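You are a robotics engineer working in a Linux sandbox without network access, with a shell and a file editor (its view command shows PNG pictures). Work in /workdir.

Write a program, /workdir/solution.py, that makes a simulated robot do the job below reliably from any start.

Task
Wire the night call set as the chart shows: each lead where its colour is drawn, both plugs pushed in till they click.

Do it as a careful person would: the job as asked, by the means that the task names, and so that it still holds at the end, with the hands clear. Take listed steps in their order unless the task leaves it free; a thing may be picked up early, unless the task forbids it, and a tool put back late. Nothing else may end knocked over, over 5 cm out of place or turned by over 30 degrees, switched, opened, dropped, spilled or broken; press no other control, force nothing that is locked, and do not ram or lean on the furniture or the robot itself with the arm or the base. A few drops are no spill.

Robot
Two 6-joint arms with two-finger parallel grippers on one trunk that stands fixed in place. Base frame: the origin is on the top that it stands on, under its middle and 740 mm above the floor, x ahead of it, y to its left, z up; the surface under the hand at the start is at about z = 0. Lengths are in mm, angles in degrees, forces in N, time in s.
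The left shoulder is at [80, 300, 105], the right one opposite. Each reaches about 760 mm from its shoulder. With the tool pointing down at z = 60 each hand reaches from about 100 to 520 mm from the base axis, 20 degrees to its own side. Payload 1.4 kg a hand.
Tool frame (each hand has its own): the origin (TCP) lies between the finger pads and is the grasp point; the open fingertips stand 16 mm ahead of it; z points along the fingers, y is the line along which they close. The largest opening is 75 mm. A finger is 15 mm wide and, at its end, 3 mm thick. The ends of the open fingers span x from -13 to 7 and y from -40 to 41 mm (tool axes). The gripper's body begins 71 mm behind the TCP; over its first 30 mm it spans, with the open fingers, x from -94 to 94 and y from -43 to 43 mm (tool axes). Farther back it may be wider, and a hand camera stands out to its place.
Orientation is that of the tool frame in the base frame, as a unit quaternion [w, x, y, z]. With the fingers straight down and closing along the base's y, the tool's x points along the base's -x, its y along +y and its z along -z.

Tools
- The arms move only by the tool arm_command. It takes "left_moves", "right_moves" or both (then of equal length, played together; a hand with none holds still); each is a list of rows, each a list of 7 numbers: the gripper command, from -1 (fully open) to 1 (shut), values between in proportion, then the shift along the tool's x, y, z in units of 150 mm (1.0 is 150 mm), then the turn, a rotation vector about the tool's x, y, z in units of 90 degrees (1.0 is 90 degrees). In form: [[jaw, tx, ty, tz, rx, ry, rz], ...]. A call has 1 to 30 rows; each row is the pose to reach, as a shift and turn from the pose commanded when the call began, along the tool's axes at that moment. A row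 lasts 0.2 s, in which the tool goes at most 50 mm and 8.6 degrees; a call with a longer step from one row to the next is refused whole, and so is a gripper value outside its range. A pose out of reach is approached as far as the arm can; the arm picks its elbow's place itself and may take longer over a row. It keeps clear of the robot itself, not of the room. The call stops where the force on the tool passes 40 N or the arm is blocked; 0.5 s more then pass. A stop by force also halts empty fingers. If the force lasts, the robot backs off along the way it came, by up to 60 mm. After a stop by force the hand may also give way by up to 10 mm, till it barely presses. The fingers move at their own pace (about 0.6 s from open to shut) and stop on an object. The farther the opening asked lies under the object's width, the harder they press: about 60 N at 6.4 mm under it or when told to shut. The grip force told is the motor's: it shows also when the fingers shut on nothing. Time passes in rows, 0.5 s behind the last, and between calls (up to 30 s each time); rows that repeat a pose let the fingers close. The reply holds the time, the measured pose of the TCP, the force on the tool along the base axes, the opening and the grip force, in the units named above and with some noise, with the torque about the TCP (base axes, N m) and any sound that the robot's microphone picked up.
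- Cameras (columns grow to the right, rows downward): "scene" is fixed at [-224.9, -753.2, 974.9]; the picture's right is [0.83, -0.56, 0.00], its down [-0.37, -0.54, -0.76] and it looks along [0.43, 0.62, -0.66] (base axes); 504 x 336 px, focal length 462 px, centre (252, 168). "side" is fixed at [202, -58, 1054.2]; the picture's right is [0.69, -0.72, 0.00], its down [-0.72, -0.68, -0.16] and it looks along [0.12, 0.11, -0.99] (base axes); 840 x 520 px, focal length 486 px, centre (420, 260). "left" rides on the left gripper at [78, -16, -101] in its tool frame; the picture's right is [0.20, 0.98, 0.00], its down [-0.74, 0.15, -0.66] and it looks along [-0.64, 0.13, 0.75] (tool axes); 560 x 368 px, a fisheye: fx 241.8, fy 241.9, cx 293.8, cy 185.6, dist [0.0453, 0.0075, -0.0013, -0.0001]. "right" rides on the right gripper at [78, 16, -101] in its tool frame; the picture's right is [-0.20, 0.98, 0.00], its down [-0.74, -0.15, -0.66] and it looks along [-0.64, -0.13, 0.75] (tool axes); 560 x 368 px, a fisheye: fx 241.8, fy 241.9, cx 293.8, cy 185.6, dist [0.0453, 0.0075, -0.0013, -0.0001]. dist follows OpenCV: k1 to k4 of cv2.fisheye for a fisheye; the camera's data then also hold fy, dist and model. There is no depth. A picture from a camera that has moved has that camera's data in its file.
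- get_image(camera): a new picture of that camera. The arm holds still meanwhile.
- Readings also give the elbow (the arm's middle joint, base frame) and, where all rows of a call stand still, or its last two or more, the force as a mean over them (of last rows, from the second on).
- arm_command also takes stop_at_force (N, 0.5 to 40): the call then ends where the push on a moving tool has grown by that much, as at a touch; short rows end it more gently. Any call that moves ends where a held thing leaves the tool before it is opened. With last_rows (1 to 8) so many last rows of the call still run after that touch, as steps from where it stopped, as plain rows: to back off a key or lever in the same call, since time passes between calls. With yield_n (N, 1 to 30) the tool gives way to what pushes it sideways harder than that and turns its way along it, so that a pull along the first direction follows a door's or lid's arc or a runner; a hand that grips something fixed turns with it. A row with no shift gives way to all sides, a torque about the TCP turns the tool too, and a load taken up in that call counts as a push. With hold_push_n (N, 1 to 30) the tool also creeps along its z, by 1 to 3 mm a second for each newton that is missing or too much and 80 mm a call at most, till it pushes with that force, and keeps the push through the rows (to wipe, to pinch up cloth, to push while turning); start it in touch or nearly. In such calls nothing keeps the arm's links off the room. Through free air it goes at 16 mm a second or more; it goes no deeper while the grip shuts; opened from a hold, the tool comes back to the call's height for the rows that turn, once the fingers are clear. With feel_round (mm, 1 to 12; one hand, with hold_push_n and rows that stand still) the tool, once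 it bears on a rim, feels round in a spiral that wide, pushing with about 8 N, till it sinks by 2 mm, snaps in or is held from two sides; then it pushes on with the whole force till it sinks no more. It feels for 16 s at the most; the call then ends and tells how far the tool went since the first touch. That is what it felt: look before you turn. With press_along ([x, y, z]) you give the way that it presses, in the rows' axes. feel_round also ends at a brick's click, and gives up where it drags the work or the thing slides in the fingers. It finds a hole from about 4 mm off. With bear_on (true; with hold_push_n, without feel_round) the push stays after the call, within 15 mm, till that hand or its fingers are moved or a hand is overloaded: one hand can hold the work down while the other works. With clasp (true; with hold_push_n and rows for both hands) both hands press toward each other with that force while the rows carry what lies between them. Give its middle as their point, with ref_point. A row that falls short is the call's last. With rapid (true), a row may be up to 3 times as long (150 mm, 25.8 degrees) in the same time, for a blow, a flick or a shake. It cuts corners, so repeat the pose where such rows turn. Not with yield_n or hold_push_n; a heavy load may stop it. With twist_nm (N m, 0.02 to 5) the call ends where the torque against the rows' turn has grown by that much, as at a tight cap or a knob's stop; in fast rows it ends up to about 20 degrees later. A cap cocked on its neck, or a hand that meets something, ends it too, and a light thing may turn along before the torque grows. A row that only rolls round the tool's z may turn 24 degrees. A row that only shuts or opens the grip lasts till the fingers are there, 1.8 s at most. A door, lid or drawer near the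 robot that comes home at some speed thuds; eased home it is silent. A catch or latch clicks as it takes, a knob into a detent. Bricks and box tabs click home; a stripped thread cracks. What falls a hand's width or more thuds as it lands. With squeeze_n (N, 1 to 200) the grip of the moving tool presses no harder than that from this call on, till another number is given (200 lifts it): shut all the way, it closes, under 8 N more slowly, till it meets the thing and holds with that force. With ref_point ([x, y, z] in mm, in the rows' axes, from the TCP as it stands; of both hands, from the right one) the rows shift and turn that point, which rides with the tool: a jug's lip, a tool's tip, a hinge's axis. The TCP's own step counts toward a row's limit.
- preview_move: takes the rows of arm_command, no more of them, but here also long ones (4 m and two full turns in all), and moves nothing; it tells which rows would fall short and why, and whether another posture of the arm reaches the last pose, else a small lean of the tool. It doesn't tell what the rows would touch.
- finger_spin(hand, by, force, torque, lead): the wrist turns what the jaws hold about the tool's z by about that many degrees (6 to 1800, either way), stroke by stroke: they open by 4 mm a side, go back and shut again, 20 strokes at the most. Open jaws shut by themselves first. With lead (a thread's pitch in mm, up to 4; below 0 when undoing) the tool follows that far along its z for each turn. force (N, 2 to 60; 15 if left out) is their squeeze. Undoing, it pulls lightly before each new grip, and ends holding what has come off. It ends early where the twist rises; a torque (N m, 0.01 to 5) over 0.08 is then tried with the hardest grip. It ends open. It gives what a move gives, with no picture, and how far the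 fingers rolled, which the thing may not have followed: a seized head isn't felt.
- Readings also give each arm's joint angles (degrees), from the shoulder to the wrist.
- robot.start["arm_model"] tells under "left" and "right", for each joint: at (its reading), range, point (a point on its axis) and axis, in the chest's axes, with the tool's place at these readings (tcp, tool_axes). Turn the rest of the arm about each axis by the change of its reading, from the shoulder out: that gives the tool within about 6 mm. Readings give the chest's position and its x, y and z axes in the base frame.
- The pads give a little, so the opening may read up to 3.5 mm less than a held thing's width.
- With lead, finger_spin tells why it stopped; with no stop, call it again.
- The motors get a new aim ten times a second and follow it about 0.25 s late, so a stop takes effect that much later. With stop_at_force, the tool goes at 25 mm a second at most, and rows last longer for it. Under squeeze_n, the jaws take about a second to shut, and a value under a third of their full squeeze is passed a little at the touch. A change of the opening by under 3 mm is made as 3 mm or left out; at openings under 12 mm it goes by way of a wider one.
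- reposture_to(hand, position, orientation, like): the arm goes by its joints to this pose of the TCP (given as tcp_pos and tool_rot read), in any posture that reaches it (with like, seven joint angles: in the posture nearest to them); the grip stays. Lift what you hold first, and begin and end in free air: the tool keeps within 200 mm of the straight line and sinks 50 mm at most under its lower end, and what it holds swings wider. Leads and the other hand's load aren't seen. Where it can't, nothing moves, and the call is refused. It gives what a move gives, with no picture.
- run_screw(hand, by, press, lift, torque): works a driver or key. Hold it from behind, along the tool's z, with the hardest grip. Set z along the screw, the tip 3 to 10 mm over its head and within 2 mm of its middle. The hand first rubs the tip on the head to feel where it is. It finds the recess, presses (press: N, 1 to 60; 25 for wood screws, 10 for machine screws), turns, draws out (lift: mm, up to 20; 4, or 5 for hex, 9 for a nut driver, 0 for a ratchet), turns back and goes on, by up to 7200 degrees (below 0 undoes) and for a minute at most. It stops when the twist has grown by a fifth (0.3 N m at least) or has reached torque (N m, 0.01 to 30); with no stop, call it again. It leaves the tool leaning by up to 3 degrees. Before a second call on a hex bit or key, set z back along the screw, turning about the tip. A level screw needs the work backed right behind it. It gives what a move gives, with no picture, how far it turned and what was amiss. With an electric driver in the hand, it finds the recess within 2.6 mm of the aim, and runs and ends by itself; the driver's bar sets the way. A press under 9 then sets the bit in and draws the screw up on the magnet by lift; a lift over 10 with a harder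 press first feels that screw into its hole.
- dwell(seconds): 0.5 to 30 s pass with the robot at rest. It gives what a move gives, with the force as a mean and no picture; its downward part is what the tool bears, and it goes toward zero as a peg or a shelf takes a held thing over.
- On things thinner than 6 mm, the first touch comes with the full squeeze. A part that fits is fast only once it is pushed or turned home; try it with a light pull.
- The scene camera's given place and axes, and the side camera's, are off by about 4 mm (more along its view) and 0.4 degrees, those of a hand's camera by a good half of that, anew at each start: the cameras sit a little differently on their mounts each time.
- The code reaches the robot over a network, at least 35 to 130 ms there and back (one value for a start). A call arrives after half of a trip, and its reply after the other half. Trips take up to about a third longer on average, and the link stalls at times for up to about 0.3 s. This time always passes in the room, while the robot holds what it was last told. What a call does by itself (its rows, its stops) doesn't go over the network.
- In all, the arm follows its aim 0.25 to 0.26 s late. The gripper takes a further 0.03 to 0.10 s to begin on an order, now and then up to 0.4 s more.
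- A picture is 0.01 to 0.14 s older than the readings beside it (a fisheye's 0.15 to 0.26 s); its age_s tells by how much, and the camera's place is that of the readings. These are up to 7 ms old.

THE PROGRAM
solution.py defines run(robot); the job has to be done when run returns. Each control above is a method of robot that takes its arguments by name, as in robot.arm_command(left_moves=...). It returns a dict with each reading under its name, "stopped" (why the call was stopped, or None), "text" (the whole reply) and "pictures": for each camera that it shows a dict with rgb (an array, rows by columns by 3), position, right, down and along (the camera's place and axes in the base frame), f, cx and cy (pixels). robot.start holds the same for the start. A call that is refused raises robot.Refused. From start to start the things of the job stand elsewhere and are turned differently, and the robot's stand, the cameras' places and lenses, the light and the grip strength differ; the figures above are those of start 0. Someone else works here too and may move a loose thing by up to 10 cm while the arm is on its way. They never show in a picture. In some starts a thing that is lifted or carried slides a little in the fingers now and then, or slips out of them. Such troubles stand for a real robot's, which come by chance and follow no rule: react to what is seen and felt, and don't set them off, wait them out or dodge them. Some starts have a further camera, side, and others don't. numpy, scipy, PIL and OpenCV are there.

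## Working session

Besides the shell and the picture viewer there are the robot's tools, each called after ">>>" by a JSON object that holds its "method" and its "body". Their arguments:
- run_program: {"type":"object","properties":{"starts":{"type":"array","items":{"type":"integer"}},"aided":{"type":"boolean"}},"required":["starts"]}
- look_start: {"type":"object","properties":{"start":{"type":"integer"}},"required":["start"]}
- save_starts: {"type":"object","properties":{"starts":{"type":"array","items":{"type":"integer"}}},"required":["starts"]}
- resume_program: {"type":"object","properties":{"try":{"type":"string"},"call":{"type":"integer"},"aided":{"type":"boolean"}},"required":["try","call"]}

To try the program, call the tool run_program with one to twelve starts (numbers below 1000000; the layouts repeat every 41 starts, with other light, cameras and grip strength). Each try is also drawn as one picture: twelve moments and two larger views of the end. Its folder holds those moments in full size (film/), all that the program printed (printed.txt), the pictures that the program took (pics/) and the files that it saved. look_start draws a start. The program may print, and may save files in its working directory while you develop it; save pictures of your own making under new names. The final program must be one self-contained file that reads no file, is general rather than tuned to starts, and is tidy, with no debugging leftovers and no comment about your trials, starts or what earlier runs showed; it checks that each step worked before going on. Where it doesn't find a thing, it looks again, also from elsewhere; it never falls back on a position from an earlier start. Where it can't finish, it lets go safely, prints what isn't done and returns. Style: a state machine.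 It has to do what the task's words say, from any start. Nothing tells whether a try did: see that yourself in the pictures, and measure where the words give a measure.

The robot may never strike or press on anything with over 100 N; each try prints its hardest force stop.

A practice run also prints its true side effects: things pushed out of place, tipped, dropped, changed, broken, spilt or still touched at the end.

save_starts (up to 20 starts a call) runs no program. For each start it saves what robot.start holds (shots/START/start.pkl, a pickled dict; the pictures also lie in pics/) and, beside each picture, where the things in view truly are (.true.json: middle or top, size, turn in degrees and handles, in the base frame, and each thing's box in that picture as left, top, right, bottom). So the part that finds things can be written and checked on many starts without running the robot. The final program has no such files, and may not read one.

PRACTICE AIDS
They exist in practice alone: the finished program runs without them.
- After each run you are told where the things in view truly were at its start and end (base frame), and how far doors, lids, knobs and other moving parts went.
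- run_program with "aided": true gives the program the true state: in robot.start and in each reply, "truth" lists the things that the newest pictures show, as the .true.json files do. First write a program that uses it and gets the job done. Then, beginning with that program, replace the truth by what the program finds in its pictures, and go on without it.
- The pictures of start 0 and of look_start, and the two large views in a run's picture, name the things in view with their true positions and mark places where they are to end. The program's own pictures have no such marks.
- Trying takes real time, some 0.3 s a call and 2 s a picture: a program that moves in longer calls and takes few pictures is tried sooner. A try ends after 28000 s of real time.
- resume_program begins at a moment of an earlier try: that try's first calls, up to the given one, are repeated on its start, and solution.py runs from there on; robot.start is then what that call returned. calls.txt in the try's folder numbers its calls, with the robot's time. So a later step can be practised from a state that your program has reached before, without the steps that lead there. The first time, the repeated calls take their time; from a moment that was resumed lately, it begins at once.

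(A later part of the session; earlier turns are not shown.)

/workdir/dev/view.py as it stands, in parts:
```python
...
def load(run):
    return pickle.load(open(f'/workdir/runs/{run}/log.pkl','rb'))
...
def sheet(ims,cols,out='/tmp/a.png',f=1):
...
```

```bash
cd /workdir/dev; ls; wc -l m?.py; cat build.py; cat m0.py | cut -c1-200; cat m1.py
```

```text
Gleft.npy
Gright.npy
base.py
build.py
core.py
dbg.py
e1.py
e2.py
e3.py
fing.py
geo.py
kfit.py
kin.py
m0.py
m1.pkl
m1.py
m2.pkl
m2.py
m3.py
m4.py
masks.py
mktemplate.py
model1.py
model2.py
mosaic.npy
ortho.py
plugs1.py
sfm.pkl
sfm.py
t1.py
t2.py
t3.py
t4.py
t5.py
t6.py
table.py
template.txt
view.py
   77 m0.py
   50 m1.py
  282 m2.py
  146 m3.py
  107 m4.py
  662 total
import sys,glob,os
os.chdir('/workdir/dev')
def source(extra=()):
    s=''.join(open(f).read() for f in sorted(glob.glob('m[0-9].py')))
    s=s.replace('@@TEMPLATE@@',open('template.txt').read())
    return s+''.join('\n\n'+open(f).read() for f in extra)
open('core.py','w').write(source())
if __name__=='__main__':
    open('../solution.py','w').write(source(sys.argv[1:]).rstrip()+'\n')
"""Wire the night call set: five leads, ten plugs, as the chart shows."""
import base64
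import zlib

import cv2
import numpy as np
from scipy.optimize import least_squares
from scipy.spatial.transform import Rotation

# Lengths are in mm, angles in degrees.  Poses are 4 x 4 matrices.  Unless a name says otherwise they are given in
# the set's frame: its origin is on the table under the middle of the row of sockets, x points into the sockets,
# y along the row to the left and z up.

HANDS = ("left", "right")
SOCKET_Y = np.array([315, 210, 118.5, 74.5, 30.5, -13.5, -105, -189, -231, -315])
SOCKET_Z = 41.3

# What is printed on the fronts of the units (names, labels and socket rings): 1 mm a cell, ink from 0 to 7.
PRINT_SHAPE = (49, 721)
PRINT_CORNER = (360, SOCKET_Z + 38)
PRINT = """
@@TEMPLATE@@
"""


# ---------------------------------------------------------------------------------------------------- geometry

def pose(rotation, position):
    result = np.eye(4)
    result[:3, :3], result[:3, 3] = rotation, position
    return result


def inverse(frame):
    return pose(frame[:3, :3].T, -frame[:3, :3].T @ frame[:3, 3])


def apply(frame, points):
    return np.asarray(points, float) @ frame[:3, :3].T + frame[:3, 3]


def from_twist(twist):
    """The pose that is a shift (first three numbers) and a turn (last three)."""
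    return pose(cv2.Rodrigues(np.radians(np.asarray(twist[3:6], float)))[0], twist[:3])


def to_twist(frame):
    return np.r_[frame[:3, 3], Rotation.from_matrix(frame[:3, :3]).as_rotvec(degrees=True)]


def nearest_rotation(matrix):
    u, _, v = np.linalg.svd(matrix)
    return u @ v


def shifted(frame, shift):
    return pose(frame[:3, :3], frame[:3, 3] + shift)


def unit(vector):
    return vector / np.linalg.norm(vector, axis=-1, keepdims=True)


def heading(yaw):
    return np.array([np.cos(np.radians(yaw)), np.sin(np.radians(yaw)), 0.0])


def wrapped(angle):
    return (angle + 180) % 360 - 180


def hand_pose(position, yaw, tilt):
    """Fingers down, leaning forward by tilt, with the hand's camera looking along yaw."""
    turn = Rotation.from_euler("ZY", [yaw, -tilt], degrees=True).as_matrix()
    return pose(turn @ np.diag([-1.0, 1.0, -1.0]), position)


# ---------------------------------------------------------------------------------------------------- the arms

class Chain:
    """The kinematics of one arm in the base frame, by the angles that its six motors read."""
    JOINTS = [0, 1, 3, 4, 5, 6]

    def __init__(self, start, hand):
        model = start["arm_model"][hand]
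        chest = pose(np.array(start["chest axes"]).T, start["chest position"])
        self.home = np.array(model["at"])[self.JOINTS]
        self.limits = np.array(model["range"])[self.JOINTS]
        self.points = apply(chest, np.array(model["point"])[self.JOINTS])
        self.axes = unit(np.array(model["axis"])[self.JOINTS] @ chest[:3, :3].T)
        self.tool = chest @ pose(nearest_rotation(np.array(model["tool_axes"]).T), model["tcp"])

    def forward(self, angles):
        """The tool's pose, and the joints' axes and a point on each."""
        frame, axes, points = np.eye(4), np.empty((6, 3)), np.empty((6, 3))
        for i, turn in enumerate(np.radians(angles - self.home)):
            axes[i], points[i] = frame[:3, :3] @ self.axes[i], apply(frame, self.points[i])
            rotation = cv2.Rodrigues(self.axes[i] * turn)[0]
            frame = frame @ pose(rotation, self.points[i] - rotation @ self.points[i])
        return frame @ self.tool, axes, points

    def tool_at(self, angles):
        return self.forward(angles)[0]

    def jacobian(self, angles, point=(0, 0, 0)):
        """How a point of the tool shifts and the tool turns for each degree of each joint."""
        frame, axes, points = self.forward(angles)
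        return np.vstack([np.radians(np.cross(axes, apply(frame, point) - points)).T, axes.T])

    def solve(self, goal, seed):
        """The angles that give the pose, or None."""
        angles = np.array(seed, float)
        for _ in range(25):
            frame, axes, points = self.forward(angles)
            miss = np.r_[goal[:3, 3] - frame[:3, 3], np.degrees(cv2.Rodrigues(goal[:3, :3] @ frame[:3, :3].T)[0][:, 0])]
            if np.abs(miss).max() < 0.01:
                return angles
            jacobian = np.vstack([np.radians(np.cross(axes, frame[:3, 3] - points)).T, axes.T])
            step = np.linalg.solve(jacobian.T @ jacobian + 1e-4 * np.eye(6), jacobian.T @ miss)
            angles += step * min(1.0, 25 / np.abs(step).max())
        return None

    def margin(self, angles):
        """How far the nearest joint is from its limit."""
        return min((angles - self.limits[:, 0]).min(), (self.limits[:, 1] - angles).min())
```

```bash
cd /workdir/dev; cat m2.py
```

```text
# ---------------------------------------------------------------------------------------------------- pictures

# One finger (tool axes, y outward from its pad) and the gripper's body, as the corners of convex shapes.
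FINGER = np.array([[6, 0, 16], [6, 3, 16], [-6, 0, 16], [-6, 3, 16], [7, 0, -66], [7, 26, -40], [7, 24, -66],
                   [-45, 0, -28], [-45, 12, -30], [-70, 0, -45], [-70, 24, -66]], float)
FINGERTIP = np.array([[6, 0, 16], [6, 2.4, 16], [-6.3, 0, 16], [-6.3, 2.4, 16], [6.4, 0, -10], [6.4, 7, -10],
                      [-25, 0, -10], [-25, 7.8, -10]])
BODY = np.array([[x, y, z] for x in (-94, 10) for y in (-46, 46) for z in (-130, -62)], float)


def camera_pose(picture):
    axes = np.stack([picture["right"], picture["down"], picture["along"]], axis=1)
    return pose(nearest_rotation(axes), picture["position"])


class View:
    """A picture of a hand's fisheye camera.  Calibration.locate gives it its pose."""

    def __init__(self, picture, hand, angles, opening):
        self.hand, self.angles, self.opening = hand, angles, opening
        self.rgb = np.asarray(picture["rgb"]).astype(np.float32)
        self.gray = self.rgb.mean(axis=2)
        self.focal = np.array([picture["f"], picture["fy"]])
        self.centre = np.array([picture["cx"], picture["cy"]])
        self.distortion = np.r_[np.asarray(picture["dist"])[::-1], 1.0]
        self.camera = self.mount = self.free = self.lit = None
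        self.marks = 0

    def pixels(self, points, camera=None):
        local = apply(inverse(self.camera if camera is None else camera), points)
        radius = np.hypot(local[..., 0], local[..., 1]) + 1e-9
        angle = np.arctan2(radius, local[..., 2])
        bent = angle * np.polyval(self.distortion, np.minimum(angle, 1.6) ** 2)
        return self.centre + self.focal * local[..., :2] * (bent / radius)[..., None]

    def rays(self, pixels):
        """Unit directions through pixels."""
        flat = (np.asarray(pixels, float) - self.centre) / self.focal
        bent = np.linalg.norm(flat, axis=-1) + 1e-9
        angle = bent
        for _ in range(6):
            angle = bent / np.polyval(self.distortion, angle ** 2)
        local = np.concatenate([flat * (np.sin(angle) / bent)[..., None], np.cos(angle)[..., None]], axis=-1)
        return local @ self.camera[:3, :3].T

    def on_level(self, pixels, height):
        rays = self.rays(pixels)
        return self.camera[:3, 3] + rays * ((height - self.camera[2, 3]) / np.minimum(rays[..., 2:], -1e-3))

    @staticmethod
    def sample(image, pixels):
        return cv2.remap(image, np.asarray(pixels, np.float32), None, cv2.INTER_LINEAR)

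    def shape_mask(self, corners, camera=None):
        """The pixels that a convex shape covers."""
        share = np.linspace(0, 1, 5)[:, None, None, None]
        points = (corners[:, None] * share + corners[None] * (1 - share)).reshape(-1, 3)
        mask = np.zeros(self.gray.shape, np.uint8)
        outline = cv2.convexHull(np.round(self.pixels(points, camera) * 8).astype(np.int32))
        return cv2.fillConvexPoly(mask, outline, 1, shift=3)

    def finger(self, shape, side):
        return (shape + [0, self.opening / 2, 0]) * [1, side, 1]

    def fingertips(self, mount):
        """Points of the two open fingers (tool axes) and the pixels that show them, where these stand out clearly."""
        points, pixels = [], []
        for side in (1, -1):
            point = self.finger(np.array([6.0, 1.5, 12]), side)
            expected = self.pixels(point, mount)
            column, row = np.round(expected).astype(int)
            outline = (self.pixels(self.finger(FINGERTIP, side), mount) - [column - 12, row - 12]) * 8 + 3.5
            shape = cv2.fillConvexPoly(np.full((200, 200), 255, np.uint8), cv2.convexHull(np.round(outline).astype(np.int32)), 0)
            shape = cv2.GaussianBlur(cv2.resize(shape, (25, 25), interpolation=cv2.INTER_AREA).astype(np.float32), (0, 0), 0.8)
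            seen = self.gray[row - 24:row + 25, column - 24:column + 25]
            score = cv2.matchTemplate(seen, shape, cv2.TM_CCOEFF_NORMED)
            j, i = np.add(np.unravel_index(score[1:-1, 1:-1].argmax(), (23, 23)), 1)
            if score[j, i] > 0.94:
                points.append(point)
                pixels.append(expected + [i - 12 + parabola_peak(*score[j, i - 1:i + 2]),
                                          j - 12 + parabola_peak(*score[j - 1:j + 2, i])])
        return np.array(points), np.array(pixels)

    def set_mount(self, mount):
        """Given the camera's pose on the tool, mark the pixels that show neither the gripper nor the lens's rim."""
        self.mount = mount
        rows, columns = np.indices(self.gray.shape)
        self.lit = np.hypot(columns - self.centre[0], rows - self.centre[1]) < 282
        hidden = self.shape_mask(BODY, mount)
        for side in (1, -1):
            hidden |= self.shape_mask(self.finger(FINGER, side), mount)
        self.gripper = hidden > 0
        self.free = (self.lit & (cv2.dilate(hidden, np.ones((7, 7), np.uint8)) == 0)).astype(np.float32)


def parabola_peak(before, at, after):
    return 0.5 * (before - after) / min(before - 2 * at + after, -1e-9)


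class Fronts:
    """Finds the print on the units' fronts in a picture."""
    SCALE = 2
    BANDS = ((2, 15), (16, 29), (28, 48))

    def __init__(self):
        cells = np.frombuffer(zlib.decompress(base64.b64decode(PRINT)), np.uint8).reshape(PRINT_SHAPE)
        self.coarse = cv2.GaussianBlur(1 - cells.astype(np.float32) / 7, (0, 0), 1.0)
        rows, columns = np.indices((PRINT_SHAPE[0] * self.SCALE, PRINT_SHAPE[1] * self.SCALE), np.float32) / self.SCALE
        fine = cv2.remap(1 - cells.astype(np.float32) / 7, columns, rows, cv2.INTER_CUBIC, None, cv2.BORDER_REPLICATE)
        self.fine = cv2.GaussianBlur(fine, (0, 0), 0.5 * self.SCALE)
        self.patches = []
        for top, bottom in self.BANDS:
            inked = np.flatnonzero(cells[top + 2:bottom - 1].max(axis=0) > 1)
            for run in np.split(inked, np.flatnonzero(np.diff(inked) > 5) + 1):
                cuts = np.linspace(run[0] - 2, run[-1] + 2, 2 + (run[-1] - run[0]) // 23).round().astype(int)
                self.patches += [(top, bottom, left, right) for left, right in zip(cuts, cuts[1:])]

    @staticmethod
    def point(row, column):
        row, column = np.broadcast_arrays(row, column)
        return np.stack([0.0 * row, PRINT_CORNER[0] - column, PRINT_CORNER[1] - row], axis=-1)

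    def match(self, view, camera, reach):
        """Points of the fronts and the pixels that show them, each within reach (mm) of where camera puts it."""
        points, pixels, scale = [], [], self.SCALE
        for top, bottom, left, right in self.patches:
            middle = self.point((top + bottom) / 2, (left + right) / 2)
            probe = view.pixels(middle + [[0, 0, 0], [0, 1, 0], [0, 0, 1]], camera)
            if np.linalg.svd(probe[1:] - probe[0])[1][1] < 0.42 or middle[0] < camera[0, 3]:
                continue
            rows = np.arange((top - reach) * scale, (bottom + reach) * scale + 1) / scale
            columns = np.arange((left - reach) * scale, (right + reach) * scale + 1) / scale
            grid = view.pixels(self.point(rows[:, None], columns[None]), camera)
            free = view.sample(view.free, grid)
            if free.mean() < 0.4:
                continue
            patch = self.fine[top * scale:bottom * scale + 1, left * scale:right * scale + 1]
            seen = cv2.GaussianBlur(view.sample(view.gray, grid), (0, 0), 0.4 * scale)
            score = cv2.matchTemplate(seen, patch, cv2.TM_CCOEFF_NORMED)
            j, i = np.unravel_index(score.argmax(), score.shape)
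            inside = 0 < j < score.shape[0] - 1 and 0 < i < score.shape[1] - 1
            if not inside or score[j, i] < 0.7 or free[j:j + patch.shape[0], i:i + patch.shape[1]].min() < 0.5:
                continue
            down = (j + parabola_peak(*score[j - 1:j + 2, i])) / scale - reach
            across = (i + parabola_peak(*score[j, i - 1:i + 2])) / scale - reach
            points.append(middle)
            pixels.append(view.pixels(middle - [0, across, down], camera))
        return np.array(points).reshape(-1, 3), np.array(pixels).reshape(-1, 2)

    def guesses(self, view, camera):
        """Matches like those of match, for when the set's place isn't known yet: the likeliest places of its units."""
        found = []
        for distance in range(-70, 71, 14):
            ys, zs = camera[1, 3] + np.arange(300, -300, -1.0), np.arange(130, -20, -1.0)
            plane = np.stack(np.broadcast_arrays(float(distance), ys[None], zs[:, None]), axis=-1)
            grid = view.pixels(plane, camera)
            seen = cv2.GaussianBlur(view.sample(view.gray, grid), (0, 0), 1.0)
            for middle in (315, 210, 96, 8, -105, -210, -315):
                left = PRINT_CORNER[0] - middle - 38
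                score = cv2.matchTemplate(seen, self.coarse[:, left:left + 77], cv2.TM_CCOEFF_NORMED)
                j, i = np.unravel_index(score.argmax(), score.shape)
                rows, columns = np.array([8, 8, 38, 38]), np.array([8, 68, 8, 68])
                found.append((score[j, i], self.point(rows, left + columns), grid[j + rows, i + columns]))
        return [guess[1:] for guess in sorted(found, key=lambda guess: -guess[0])[:12]]


class Calibration:
    """A Kalman filter for the place of the set and for what the arms' readings are off by.

    Its state: the set's pose in the base frame, and for each arm its joints' offsets, their play, and the shift of
    the camera on its mount.  Every picture that shows the units' fronts corrects it.
    """
    PLAY = np.array([0.2, 0.15, 0.15, 0.25, 0.15, 0.15])
    PIXEL_NOISE = 0.25

    def __init__(self, start, chains):
        self.chains, self.fronts = chains, Fronts()
        self.state = np.r_[480.0, np.zeros(41)]
        arm = np.r_[1.5, 1.5, 1.5, 2.5, 2.5, 2.5, self.PLAY, 2.0, 2.0, 2.0, 0.25, 0.25, 0.25]
        self.spread = np.diag(np.r_[80, 200, 0.5, 0.1, 0.1, 10, arm, arm] ** 2)
        self.nominal = {hand: inverse(chains[hand].tool) @ camera_pose(start["pictures"][hand]) for hand in HANDS}
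        self.last_angles = {hand: chains[hand].home for hand in HANDS}

    @staticmethod
    def part(hand, name):
        first = 6 + 18 * HANDS.index(hand) + {"offset": 0, "play": 6, "mount": 12}[name]
        return slice(first, first + 6)

    def set_pose(self):
        """The set's frame in the base frame."""
        return from_twist(self.state[:6])

    def error(self, hand):
        return self.state[self.part(hand, "offset")] + self.state[self.part(hand, "play")]

    def mount(self, hand):
        return self.nominal[hand] @ from_twist(self.state[self.part(hand, "mount")])

    def tool(self, hand, angles):
        """Where the tool truly is at these readings."""
        return inverse(self.set_pose()) @ self.chains[hand].tool_at(angles + self.error(hand))

    def angles_for(self, hand, goal, seed):
        """The readings at which the tool truly is at goal, or None."""
        angles = self.chains[hand].solve(self.set_pose() @ goal, seed + self.error(hand))
        return None if angles is None else angles - self.error(hand)

    def camera(self, view):
        return self.tool(view.hand, view.angles) @ self.mount(view.hand)

    def correct(self, predict, measured, noise, columns):
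        """An iterated, robust Kalman step.  Returns the state's new spread and each measurement's miss."""
        before, jacobian = self.state.copy(), np.zeros((measured.size, self.state.size))
        for step in range(7):
            predicted = predict()
            if step in (0, 1, 3):
                for column in columns:
                    self.state[column] += 1e-3
                    jacobian[:, column] = (predict() - predicted).ravel() / 1e-3
                    self.state[column] -= 1e-3
            miss = np.linalg.norm(measured - predicted, axis=1)
            scale = max(1.5 * noise, 1.5 * np.median(miss))
            variance = np.repeat(noise ** 2 * (1 + (miss / scale) ** 2) ** 2, measured.shape[1])
            gain = np.linalg.solve(jacobian @ self.spread @ jacobian.T + np.diag(variance), jacobian @ self.spread).T
            self.state = before + gain @ ((measured - predicted).ravel() + jacobian @ (self.state - before))
        spread = self.spread - gain @ jacobian @ self.spread
        return (spread + spread.T) / 2, np.linalg.norm(measured - predict(), axis=1)

    def fit(self, view, points, pixels, noise):
        first = self.part(view.hand, "offset").start
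        return self.correct(lambda: view.pixels(points, self.camera(view)), pixels, noise,
                            [*range(6), *range(first, first + 18)])

    def learn_mount(self, view):
        """Correct the camera's place on the hand by where it sees the open fingers."""
        points, pixels = view.fingertips(self.mount(view.hand))
        if len(points):
            part = self.part(view.hand, "mount")
            self.spread, _ = self.correct(lambda: view.pixels(points, self.mount(view.hand)), pixels, 0.4,
                                          range(part.start, part.stop))

    def loosen(self, hand, angles):
        """The play of a joint is taken up anew as it moves."""
        keep = np.ones(self.state.size)
        part = self.part(hand, "play")
        keep[part] = 0.9 * np.exp(-np.abs(angles - self.last_angles[hand]) / 3)
        self.state *= keep
        self.spread *= np.outer(keep, keep)
        self.spread[part, part] += np.diag((1 - keep[part] ** 2) * self.PLAY ** 2)
        self.last_angles[hand] = angles

    def track(self, view, reaches):
        """Correct the state by matches sought within each of the reaches in turn.  Returns how many fit, and the spread."""
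        before = self.state.copy()
        for reach in reaches:
            points, pixels = self.fronts.match(view, self.camera(view), reach)
            if len(points) < 4:
                return 0, None
            current, self.state = self.state, before.copy()
            spread, miss = self.fit(view, points, pixels, self.PIXEL_NOISE)
        return int((miss < 0.8).sum()), spread

    def locate(self, view, search=False):
        """Give the view its pose, and learn from it.  With search, the set is sought in the whole picture."""
        if view.opening > 74:
            self.learn_mount(view)
        view.set_mount(self.mount(view.hand))
        self.loosen(view.hand, view.angles)
        before, spread = self.state.copy(), self.spread
        best = (0, before, spread)
        for guess in self.fronts.guesses(view, self.camera(view)) if search else [None]:
            self.state = before.copy()
            if guess is not None:
                self.fit(view, *guess, 1.5)
            count, new_spread = self.track(view, (7, 4, 2) if search else (5, 2))
            if count > best[0] and count >= (10 if search else 5):
                best = (count, self.state.copy(), new_spread)
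        view.marks, self.state, self.spread = best
        view.camera = self.camera(view)
        return view.marks > 0
```

```bash
cd /workdir/dev; cat m3.py; cat m4.py; cat dbg.py; cat e3.py; cat view.py
```

```text
# ---------------------------------------------------------------------------------------------------- the plugs

class Kind:
    """A lead's colour (as shares of the table's red, green and blue) and the shape of its plugs.

    A plug's frame has its origin in the middle of the grip and its x along the pin.
    """

    def __init__(self, tint, radius, half, pin, pin_radius):
        self.tint, self.radius, self.half, self.pin, self.pin_radius = np.array(tint), radius, half, pin, pin_radius
        self.tip = half + pin
        self.grip = self.rings((-half, radius - 0.3), (half, radius - 0.3))
        self.boot = self.rings((-half - 9.5, 2.8), (-half, 3.6))

    @staticmethod
    def rings(*sections):
        angles = np.linspace(0, 2 * np.pi, 24, endpoint=False)
        return np.concatenate([np.c_[np.full(24, x), r * np.cos(angles), r * np.sin(angles)] for x, r in sections])


KINDS = {"black": Kind((0.24, 0.25, 0.30), 6.0, 15, 9, 2.75),
         "blue": Kind((0.29, 0.57, 1.42), 7.5, 15, 30, 3.2),
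         "green": Kind((0.32, 0.82, 0.56), 6.2, 16, 11, 1.6),
         "red": Kind((1.09, 0.41, 0.46), 7.5, 15, 30, 3.2),
         "yellow": Kind((1.24, 1.26, 0.36), 6.2, 16, 11, 1.6)}
DIRECTIONS = np.stack([np.cos(np.arange(64) * np.pi / 32), np.sin(np.arange(64) * np.pi / 32)])


def plug_pose(position, yaw, pitch=0.0):
    return pose(Rotation.from_euler("ZY", [yaw, -pitch], degrees=True).as_matrix(), position)


def yaw_of(frame):
    return np.degrees(np.arctan2(frame[1, 0], frame[0, 0]))


def wood_colour(view):
    """The table's colour in this picture."""
    pixels = np.stack(np.indices(view.gray.shape)[::-1], axis=-1)[::4, ::4]
    spots = view.on_level(pixels, 0)
    near = np.linalg.norm(spots - view.camera[:3, 3], axis=-1) < 420
    table = near & (spots[..., 0] < -15) & (spots[..., 0] > -420) & (view.free[::4, ::4] > 0)
    return np.median(view.rgb[::4, ::4][table], axis=0)


def colour_shares(view, wood):
    """For each colour, how much of each pixel it covers, from 0 (bare wood) to 1."""
    relative = cv2.GaussianBlur(view.rgb, (0, 0), 0.6) / wood.astype(np.float32)
    shares, misfits = {}, {}
    for colour, kind in KINDS.items():
        if colour != "black":
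            basis = np.stack([kind.tint, np.ones(3)]).astype(np.float32)
            amounts = relative @ np.linalg.pinv(basis)
            total = np.maximum(amounts.sum(axis=2), 0.3)
            shares[colour] = np.clip(amounts[..., 0] / total, 0, 1)
            misfits[colour] = np.linalg.norm(relative - np.maximum(amounts, [0, -1]) @ basis, axis=2) / total
    least = np.min(list(misfits.values()), axis=0)
    for colour in shares:
        shares[colour] *= (misfits[colour] <= least) & (misfits[colour] < 0.25)
    brightest = (relative * np.float32([1, 0.9, 0.65])).max(axis=2)
    around = cv2.blur(cv2.morphologyEx(relative[..., 0], cv2.MORPH_CLOSE, np.ones((31, 31), np.uint8)), (15, 15))
    around = np.clip(around, 0.6, 1.3)
    shares["black"] = np.clip((0.75 * around - brightest) / (0.75 * around - 0.27), 0, 1)
    for colour in ("blue", "green", "red"):
        shares[colour] *= np.clip((brightest - 0.22) / 0.15, 0, 1)
        shares["black"] *= np.clip(2 - 3 * shares[colour], 0, 1)
    return shares


def outside(view, frame, rings, pixels, camera=None):
    """How far the pixels lie outside the outline of a convex part of a plug."""
    return (pixels @ DIRECTIONS - (view.pixels(apply(frame, rings), camera) @ DIRECTIONS).max(axis=0)).max(axis=1)


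def coverage(view, kind, frame, pixels, camera=None, softness=0.7):
    distance = np.minimum(outside(view, frame, kind.grip, pixels, camera), outside(view, frame, kind.boot, pixels, camera))
    return 1 / (1 + np.exp(np.clip(distance / softness, -30, 30)))


def pixels_around(view, kind, frame, usable, margin, camera=None):
    """The usable pixels on and near a plug's outline, but for those where its cord leaves."""
    outline = view.pixels(apply(frame, np.r_[kind.grip, kind.boot]), camera)
    low = np.maximum(outline.min(axis=0) - margin, 0).astype(int)
    high = np.maximum(outline.max(axis=0) + margin + 1, 0).astype(int)
    pixels = np.argwhere(usable[low[1]:high[1], low[0]:high[0]] > 0)[:, ::-1] + low
    cord = kind.rings((-kind.half - 11, 5), (-kind.half - 25, 9))
    near = np.minimum(outside(view, frame, kind.grip, pixels, camera), outside(view, frame, kind.boot, pixels, camera)) < margin
    return pixels[near & (outside(view, frame, cord, pixels, camera) > 0)]


class Sighting:
    """A plug that lies on the table, as one picture shows it."""

    def __init__(self, colour, frame, fit, distance, whole):
        self.colour, self.frame, self.fit, self.distance, self.whole = colour, frame, fit, distance, whole
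        self.position, self.yaw = frame[:3, 3], yaw_of(frame)


def fit_lying(view, colour, share, position, yaw):
    """Fit a plug that lies on the table to the pixels of its colour."""
    kind = KINDS[colour]
    distance = np.linalg.norm(position - view.camera[:3, 3])
    values = np.r_[position[:2], yaw]

    def frame(values):
        return plug_pose([values[0], values[1], kind.radius], values[2])

    for margin, softness in ((5, 1.0), (2.5, 0.5)):
        pixels = pixels_around(view, kind, frame(values), view.free, max(3, margin * view.focal[0] / distance))
        if len(pixels) < 40:
            return None
        pixels = pixels[::1 + len(pixels) // 900]
        seen = share[pixels[:, 1], pixels[:, 0]]
        start = values
        values = start + least_squares(lambda step: coverage(view, kind, frame(start + step), pixels, None, softness) - seen,
                                       np.zeros(3), loss="soft_l1", f_scale=0.4, x_scale=[1, 1, 4], xtol=0.01, max_nfev=10).x
    drawn = coverage(view, kind, frame(values), pixels, None, 0.5)
    fit = 1 - ((drawn - seen) ** 2).sum() / max((drawn ** 2).sum(), 1)
    whole = view.sample(view.free, view.pixels(apply(frame(values), np.r_[kind.grip, kind.boot]))[None]).min() > 0.5
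    return Sighting(colour, frame(values), fit, distance, whole)


def find_plugs(view, shares, colours, table):
    """The plugs of these colours that lie on the table.  table tells which pixels may show one."""
    spots = view.on_level(np.stack(np.indices(view.gray.shape)[::-1], axis=-1), 6.5)
    scale = np.linalg.norm(spots - view.camera[:3, 3], axis=-1) / view.focal[0]
    found = []
    for colour in colours:
        covered = ((shares[colour] > 0.5) & table).astype(np.uint8)
        thickness = (cv2.distanceTransform(covered, cv2.DIST_L2, 5) - 0.3) * scale
        count, labels = cv2.connectedComponents((thickness > 0.62 * KINDS[colour].radius).astype(np.uint8))
        for label in range(1, count):
            core = spots[labels == label]
            if len(core) < 4 or thickness[labels == label].max() > 14:
                continue
            middle = core.mean(axis=0)
            axis = np.linalg.svd((core - middle)[:, :2], full_matrices=False)[2][0]
            yaw = np.degrees(np.arctan2(axis[1], axis[0]))
            fits = [fit_lying(view, colour, shares[colour], middle + 1.5 * heading(turn), turn) for turn in (yaw, yaw + 180)]
            fits = sorted((fit for fit in fits if fit), key=lambda sighting: -sighting.fit)
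            if fits and fits[0].fit > 0.7 and fits[0].whole:
                fits[0].lead = fits[0].fit - fits[-1].fit
                found.append(fits[0])
    return found


# ---------------------------------------------------------------------------------------------------- moving

class Rig:
    """Moves the arms in the set's frame and takes their pictures.

    The joints are soft and stick: a joint that turns trails its aim by its friction, around a sag that depends on
    the posture.  Both are learnt from the readings and added to the aim.
    """
    FRICTION = np.array([0.28, 0.6, 0.75, 0.5, 0.45, 0.35])

    def __init__(self, robot):
        self.robot, self.reading = robot, robot.start
        self.chains = {hand: Chain(robot.start, hand) for hand in HANDS}
        self.calibration = Calibration(robot.start, self.chains)
        self.angles = {hand: self.chains[hand].home.copy() for hand in HANDS}
        self.aim = {hand: self.chains[hand].home.copy() for hand in HANDS}
        self.sag = {hand: np.zeros(6) for hand in HANDS}
        self.friction = {hand: self.FRICTION.copy() for hand in HANDS}
        self.jaw = {hand: 75.0 for hand in HANDS}

    def take(self, reading):
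        self.reading = reading
        for hand, chain in self.chains.items():
            w, x, y, z = reading[hand + "_tool_rot"]
            tool = pose(Rotation.from_quat([x, y, z, w]).as_matrix(), reading[hand + "_tcp_pos"])
            joints = np.array(reading[hand + "_joint angles"])[Chain.JOINTS]
            solved = chain.solve(tool, joints)
            self.angles[hand] = joints if solved is None else solved

    def tool(self, hand):
        return self.calibration.tool(hand, self.angles[hand])

    def opening(self, hand):
        return self.reading[hand + "_grip_width"]

    def send(self, aims, rest=0, **options):
        """Play the joint aims (a list for each hand) as rows, with rest rows at the end."""
        count = max(len(path) for path in aims.values()) + rest
        for first in range(0, count, 30):
            moves, last = {}, {}
            for hand, path in aims.items():
                part = (list(path) + [path[-1]] * count)[first:min(first + 30, count)]
                origin = inverse(self.chains[hand].tool_at(self.aim[hand]))
                steps = [to_twist(origin @ self.chains[hand].tool_at(angles)) / [150, 150, 150, 90, 90, 90] for angles in part]
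                moves[hand + "_moves"] = [[1 - 2 * self.jaw[hand] / 75, *map(float, step)] for step in steps]
                last[hand] = part[-1]
            self.take(self.robot.arm_command(**moves, **options))
            if self.reading["stopped"]:
                for hand in aims:
                    self.aim[hand] = self.angles[hand] + self.sag[hand]
                return False
            self.aim.update(last)
        return True

    def plan(self, hand, goals, pace):
        """The readings along straight lines through the goals, pace mm a row, or None if they are out of reach."""
        angles, here, path = self.angles[hand], self.tool(hand), []
        for goal in goals:
            shift, turn = goal[:3, 3] - here[:3, 3], to_twist(inverse(here) @ goal)[3:]
            rows = int(max(np.linalg.norm(shift) / pace, np.linalg.norm(turn) / 6)) + 1
            for share in np.arange(1, rows + 1) / rows:
                between = shifted(here @ from_twist(np.r_[0, 0, 0, turn * share]), shift * share)
                angles = self.calibration.angles_for(hand, between, angles)
                if angles is None or self.chains[hand].margin(angles) < 0:
                    return None
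                path.append(angles)
            here = goal
        return path

    def aims_along(self, hand, path, keen=0.85):
        """The aims that make the joints follow a path, and the way each joint turns last."""
        lead, way, previous, aims = self.aim[hand] - self.angles[hand] - self.sag[hand], np.zeros(6), self.angles[hand], []
        for angles in path:
            turning = np.abs(angles - previous) > 0.04
            way = np.where(turning, np.sign(angles - previous), way)
            previous = np.where(turning, angles, previous)
            wanted = way * self.friction[hand]
            lead = np.where(turning, wanted - (1 - keen) * (wanted - lead) * (wanted * lead < 0), lead)
            aims.append(angles + self.sag[hand] + lead)
        return aims, way

    def move(self, hand, *goals, pace=35, rest=0):
        path = self.plan(hand, goals, pace)
        if path is None:
            raise ValueError("out of reach")
        before = self.angles[hand]
        aims, way = self.aims_along(hand, path)
        done = self.send({hand: aims}, rest)
        if done:
            self.learn(hand, before, path, way)
        return done

    def learn(self, hand, before, path, way):
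        """Shift the sag so that it explains where the joints have come to rest."""
        lead = self.aim[hand] - self.angles[hand] - self.sag[hand]
        turned = (self.angles[hand] - before) * way > 0.05 if len(path) < 3 else way != 0
        friction = self.friction[hand]
        self.sag[hand] += np.where(turned, lead - way * friction, lead - np.clip(lead, -friction, friction))

    def look(self, hand, search=False):
        picture = self.robot.get_image(camera=hand)["pictures"][hand]
        angles = self.chains[hand].solve(camera_pose(picture) @ inverse(self.calibration.nominal[hand]), self.angles[hand])
        view = View(picture, hand, self.angles[hand] if angles is None else angles, self.opening(hand))
        self.calibration.locate(view, search)
        return view


import pickle
np.set_printoptions(precision=2, suppress=True, linewidth=220)
class Spy:
    def __init__(s, robot):
        s.robot, s.start, s.Refused, s.log = robot, robot.start, robot.Refused, [('start', {}, robot.start)]
    def __getattr__(s, name):
        def call(**kw):
            r = getattr(s.robot, name)(**kw); s.log.append((name, kw, r)); return r
        return call
    def save(s, **extra):
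        pickle.dump(dict(log=s.log, **extra), open('log.pkl', 'wb'))
def truth(r, colour):
    return [(t['centre'], t['yaw'], t['tilt']) for t in r.get('truth', []) if t['name'] == colour + ' plug']
def show(rig, h, tag, goal=None):
    r = rig.reading
    T = rig.tool(h)
    print(tag, 't%.1f' % r['clock'], 'at', T[:3, 3], 'miss', None if goal is None else np.r_[T[:3, 3] - goal[:3, 3], to_twist(T @ inverse(goal))[3:]], 'e', rig.aim[h] - rig.angles[h], 'F', r[h + '_ft_force'], 'w', r[h + '_grip_width'], r[h + '_grasp_force'], r['stopped'], [l for l in r['text'].split('\n') if not l.startswith(('left', 'right', 'chest', 'clock'))])
def table_mask(v):
    X=v.on_level(np.stack(np.indices(v.gray.shape)[::-1],-1),6.5)
    return (v.free>0)&(X[...,0]<-8)&(np.linalg.norm(X-v.camera[:3,3],axis=-1)<400)
def at_corner(point, yaw, tilt):
    T = hand_pose(point, yaw, tilt); return shifted(T, -T[:3,:3] @ [6,0,16])
def run(robot):
    robot = Spy(robot); rig = Rig(robot); cal = rig.calibration; views = []
    try:
        for h in HANDS: cal.locate(View(robot.start['pictures'][h], h, rig.angles[h], 75), True)
        h = 'right'
        def look():
            v = rig.look(h); views.append(v); print('  marks', v.marks, 'tool', rig.tool(h)[:3,3], truth(robot.log[-1][2], 'yellow')); return v
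        def go(tag, G, n=1, **kw):
            for i in range(n): rig.move(h, G, **kw); show(rig, h, tag, G)
        go('view', hand_pose([-130,-150,110],0,10), rest=1); look()
        go('view', hand_pose([-100,-240,70],0,20), rest=1); v = look()
        F = find_plugs(v, colour_shares(v, wood_colour(v)), ['yellow'], table_mask(v)); f = min(F, key=lambda f: f.position[1]); print(f.position, f.yaw)
        rig.jaw[h] = 32
        P = apply(f.frame, [-6,0,0]); 
        go('hover', at_corner([P[0],P[1],25], f.yaw, 30), 2, rest=1); v = look()
        for z in (10, 5, 2, 0, -2, -4):
            go('down%d'%z, at_corner([P[0],P[1],z], f.yaw, 30), pace=5); print('   corner', apply(rig.tool(h),[6,0,16]))
            if z in (5,0,-4): look(); print('   corner', apply(rig.tool(h),[6,0,16]))
        go('up', at_corner([P[0],P[1],6], f.yaw, 30), pace=5)
        go('down', at_corner([P[0],P[1],1], f.yaw, 30), 2, pace=5); look()
        rig.jaw[h] = 0; rig.send({h:[rig.aim[h]]}, 2); show(rig,h,'shut'); look()
        held = inverse(rig.tool(h)) @ f.frame; print('held', held[:3,3]); held[1,3] = 0
        go('lift', shifted(rig.tool(h), [-20,0,40]), pace=15, rest=1); look()
        k = KINDS['yellow']
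        def at(d, dy=0, dz=0): return plug_pose([-k.tip-d, -315+dy, SOCKET_Z+dz], 0) @ inverse(held)
        go('front', at(25), pace=20, rest=1); look()
        for d in (15, 10, 6, 3):
            go('d%d'%d, at(d), pace=5); look()
    finally:
        robot.save(rig={k:v for k,v in rig.__dict__.items() if k in ('aim','sag','angles','jaw')}, state=cal.state, spread=cal.spread, cams=[(v.camera,v.mount) for v in views], held=locals().get('held'))
import pickle, cv2, numpy as np, sys
def load(run):
    return pickle.load(open(f'/workdir/runs/{run}/log.pkl','rb'))
def up(e):
    im=e[2]['rgb'][:,:,::-1]
    return np.ascontiguousarray(im[::-1,::-1] if e[1] in('left','right') else im)
def sheet(ims,cols,out='/tmp/a.png',f=1):
    h=max(i.shape[0] for i in ims); w=max(i.shape[1] for i in ims)
    rows=(len(ims)+cols-1)//cols
    S=np.zeros((rows*h,cols*w,3),np.uint8)
    for k,i in enumerate(ims):
        S[k//cols*h:k//cols*h+i.shape[0],k%cols*w:k%cols*w+i.shape[1]]=i
    if f!=1: S=cv2.resize(S,None,fx=f,fy=f,interpolation=cv2.INTER_CUBIC if f>1 else cv2.INTER_AREA)
    cv2.imwrite(out,S)
```

```bash
cd /workdir/dev; cat ../runs/005_start0/printed.txt | cut -c1-260; cat ../runs/005_start0/calls.txt | cut -c1-120 | tail -20; python3 -c "
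from view import *
L=load('005_start0')
ims=[np.ascontiguousarray(e[2]['pictures']['right']['rgb'][::-1,::-1,::-1]) for e in L['log'] if e[0]=='get_image']
print(len(ims))
sheet([ims[i] for i in (1,2,6,7,9,13)],3)
"
```

```text
view t3.5 at [-130.55 -150.39  107.79] miss [-0.55 -0.39 -2.21  0.26  0.56  0.14] e [ 0.54 -0.83  0.51 -0.39  0.99  0.68] F [4.5, 1.2, 1.3] w 75.0 0.1 None []
  marks 11 tool [-129.52 -153.08  107.49] [([401.0, -171.0, 6.0], -87.0, 90), ([404.0, -239.0, 6.0], -87.0, 90)]
view t5.1 at [ -99.23 -239.85   71.33] miss [ 0.77  0.15  1.33 -0.3  -0.38 -0.05] e [-0.24 -0.66  0.59 -0.33 -0.35 -0.15] F [4.7, 1.6, 1.4] w 75.0 0.1 None []
  marks 15 tool [ -99.97 -238.49   71.63] [([401.0, -171.0, 6.0], -87.0, 90), ([404.0, -239.0, 6.0], -87.0, 90)]
[ -74.18 -239.34    6.2 ] 2.969576952932455
hover t6.7 at [ -83.23 -240.11   42.29] miss [-0.26 -0.31  0.43  0.14  0.17 -0.16] e [-0.11 -0.67  0.75 -0.64 -0.22 -0.27] F [4.7, 1.5, 2.3] w 31.7 0.1 None []
hover t7.7 at [ -83.72 -239.56   40.71] miss [-0.75  0.24 -1.15 -0.28  0.05  0.08] e [ 0.15 -0.7   0.53 -0.49  0.25 -0.25] F [4.2, 0.8, -0.1] w 31.7 0.1 None []
  marks 15 tool [ -83.85 -240.93   40.18] [([401.0, -171.0, 6.0], -87.0, 90), ([404.0, -239.0, 6.0], -87.0, 90)]
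down10 t9.1 at [ -84.15 -239.24   26.46] miss [-1.18  0.56 -0.4   0.33  0.25  0.32] e [ 0.26  0.57  0.43 -0.63 -0.11 -0.07] F [3.3, 0.2, 2.7] w 31.7 0.0 None []
   corner [ -81.43 -238.98    9.59]
down5 t9.9 at [ -81.88 -239.87   22.42] miss [ 1.09 -0.07  0.57 -0.11  0.01 -0.27] e [ 0.22  0.37  0.79 -0.84  0.41  0.15] F [2.2, -1.4, 2.9] w 31.7 0.1 None []
   corner [ -79.08 -239.77    5.56]
  marks 12 tool [ -81.99 -239.39   23.  ] [([401.0, -171.0, 6.0], -87.0, 90), ([404.0, -239.0, 6.0], -87.0, 90)]
   corner [ -79.14 -239.24    6.15]
down2 t11.0 at [ -82.83 -240.79   18.17] miss [ 0.14 -0.99 -0.69 -0.23  0.04 -0.02] e [-0.19  0.24  0.77 -0.77 -0.52 -0.3 ] F [0.1, -0.1, 2.3] w 31.7 0.0 None []
   corner [ -80.04 -240.71    1.31]
down0 t11.8 at [ -82.82 -238.92   17.23] miss [ 0.15  0.88  0.38  0.14 -0.28 -0.05] e [ 0.16  0.42  0.58 -0.46 -0.54  0.1 ] F [0.8, -0.8, 4.2] w 31.5 0.0 None []
   corner [ -79.94 -238.73    0.39]
  marks 10 tool [ -82.65 -240.37   16.6 ] [([401.0, -171.0, 6.0], -87.0, 90), ([404.0, -239.0, 6.0], -87.0, 90)]
   corner [ -79.8  -240.25   -0.25]
down-2 t12.8 at [ -82.75 -240.38   16.42] miss [ 0.22 -0.58  1.57 -0.21 -0.07 -0.02] e [ 0.15  0.6   0.78 -0.81 -0.74 -0.41] F [-1.4, -1.7, 5.0] w 31.7 0.1 None []
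   corner [ -79.93 -240.3    -0.43]
down-4 t13.6 at [ -82.75 -240.08   16.21] miss [ 0.22 -0.28  3.35 -0.07 -0.18 -0.11] e [ 0.14  1.08  1.09 -1.45 -0.89  0.14] F [-0.7, -1.8, 8.2] w 31.5 0.0 None []
   corner [ -79.9  -239.96   -0.64]
  marks 10 tool [ -82.36 -240.41   16.49] [([401.0, -171.0, 6.0], -87.0, 90), ([404.0, -239.0, 6.0], -87.0, 90)]
   corner [ -79.48 -240.31   -0.35]
up t14.8 at [ -83.14 -240.02   18.71] miss [-0.17 -0.22 -4.15 -0.16  0.17 -0.04] e [ 0.1  -0.69 -0.81  0.33 -1.04  0.13] F [-2.9, -2.7, -2.7] w 31.7 0.1 None []
down t15.6 at [ -81.03 -239.07   19.04] miss [ 1.94  0.73  1.18  0.55 -0.28  0.02] e [-0.11 -0.72  0.67 -0.32 -0.49  0.09] F [3.5, 2.5, 2.7] w 31.7 0.1 None []
down t16.4 at [ -83.43 -238.74   17.39] miss [-0.46  1.06 -0.47  0.01 -0.04  0.24] e [ 0.17 -0.69  0.5   0.72  0.29  0.13] F [4.7, -0.4, -0.6] w 31.7 0.0 None []
  marks 12 tool [ -83.58 -238.13   17.07] [([401.0, -171.0, 6.0], -87.0, 90), ([404.0, -239.0, 6.0], -87.0, 90)]
shut t18.1 at [ -83.58 -238.22   17.07] miss None e [ 0.19 -0.69  0.49  0.72  0.3   0.14] F [4.7, -0.4, 0.0] w 10.7 60.2 None []
  marks 12 tool [ -83.54 -238.06   16.96] [([401.0, -171.0, 6.0], -87.0, 90), ([404.0, -238.0, 6.0], -86.0, 90)]
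held [-2.66 -1.84 13.95]
lift t19.7 at [-103.08 -239.57   57.54] miss [ 0.46 -1.51  0.58 -0.17 -0.15  0.2 ] e [ 0.42 -0.61 -1.02  0.77  0.33  0.62] F [0.1, -1.3, -2.5] w 10.7 60.1 None []
  marks 18 tool [-103.17 -239.11   57.5 ] [([400.0, -170.0, 6.0], -87.0, 90), ([384.0, -239.0, 47.0], -86.0, 90)]
front t21.7 at [ -60.71 -313.61   51.98] miss [ 0.56  1.47 -0.07  0.34 -0.    0.12] e [-0.22  0.47 -0.91 -0.24 -0.25 -0.22] F [-5.6, 1.3, -2.4] w 10.7 60.2 None []
  marks 15 tool [ -61.23 -312.58   52.08] [([402.0, -171.0, 6.0], -72.0, 90), ([426.0, -313.0, 42.0], -89.0, 90)]
d15 t23.1 at [ -50.1 -316.5   53.8] miss [ 1.18 -1.43  1.75 -0.28 -0.54 -0.06] e [-0.11  0.74 -0.97  0.1   0.46 -0.05] F [-2.3, 2.1, -0.3] w 10.7 59.8 None []
  marks 14 tool [ -49.57 -316.2    54.58] [([402.0, -171.0, 6.0], -70.0, 90), ([438.0, -316.0, 44.0], -89.0, 91)]
d10 t24.1 at [ -47.31 -313.53   51.51] miss [-1.03  1.55 -0.55  0.21  0.32  0.2 ] e [ 0.22  0.69 -0.93  0.35 -0.11  0.36] F [-3.8, 0.0, -2.2] w 10.7 59.6 None []
  marks 14 tool [ -47.16 -315.9    51.29] [([402.0, -171.0, 6.0], -70.0, 90), ([440.0, -316.0, 40.0], -89.0, 90)]
d6 t25.3 at [ -38.53 -316.35   52.67] miss [ 3.75 -1.27  0.61 -0.5  -0.53 -0.52] e [ 0.1   0.35 -0.59 -0.09  0.05  0.04] F [-1.9, -1.2, 1.8] w 10.7 59.8 None []
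  marks 13 tool [ -39.47 -316.14   52.14] [([403.0, -171.0, 6.0], -68.0, 90), ([448.0, -316.0, 42.0], -90.0, 91)]
d3 t26.3 at [ -40.59 -316.19   51.9 ] miss [-1.31 -1.11 -0.15  0.12  0.39  0.13] e [-0.1   0.3  -0.44  0.25 -0.42 -0.25] F [-3.7, 1.3, -1.6] w 10.7 60.4 None []
  marks 14 tool [ -39.7  -314.77   52.49] [([403.0, -171.0, 6.0], -67.0, 90), ([447.0, -314.0, 41.0], -89.0, 90)]
15 13.6 s arm_command
16 13.7 s get_image
17 14.8 s arm_command
18 15.6 s arm_command
19 16.4 s arm_command
20 16.6 s get_image
21 18.1 s arm_command
22 18.2 s get_image
23 19.7 s arm_command
24 19.8 s get_image
25 21.7 s arm_command
26 21.8 s get_image
27 23.1 s arm_command
28 23.2 s get_image
29 24.1 s arm_command
30 24.2 s get_image
31 25.3 s arm_command
32 25.4 s get_image
33 26.3 s arm_command
34 26.4 s get_image
14
```

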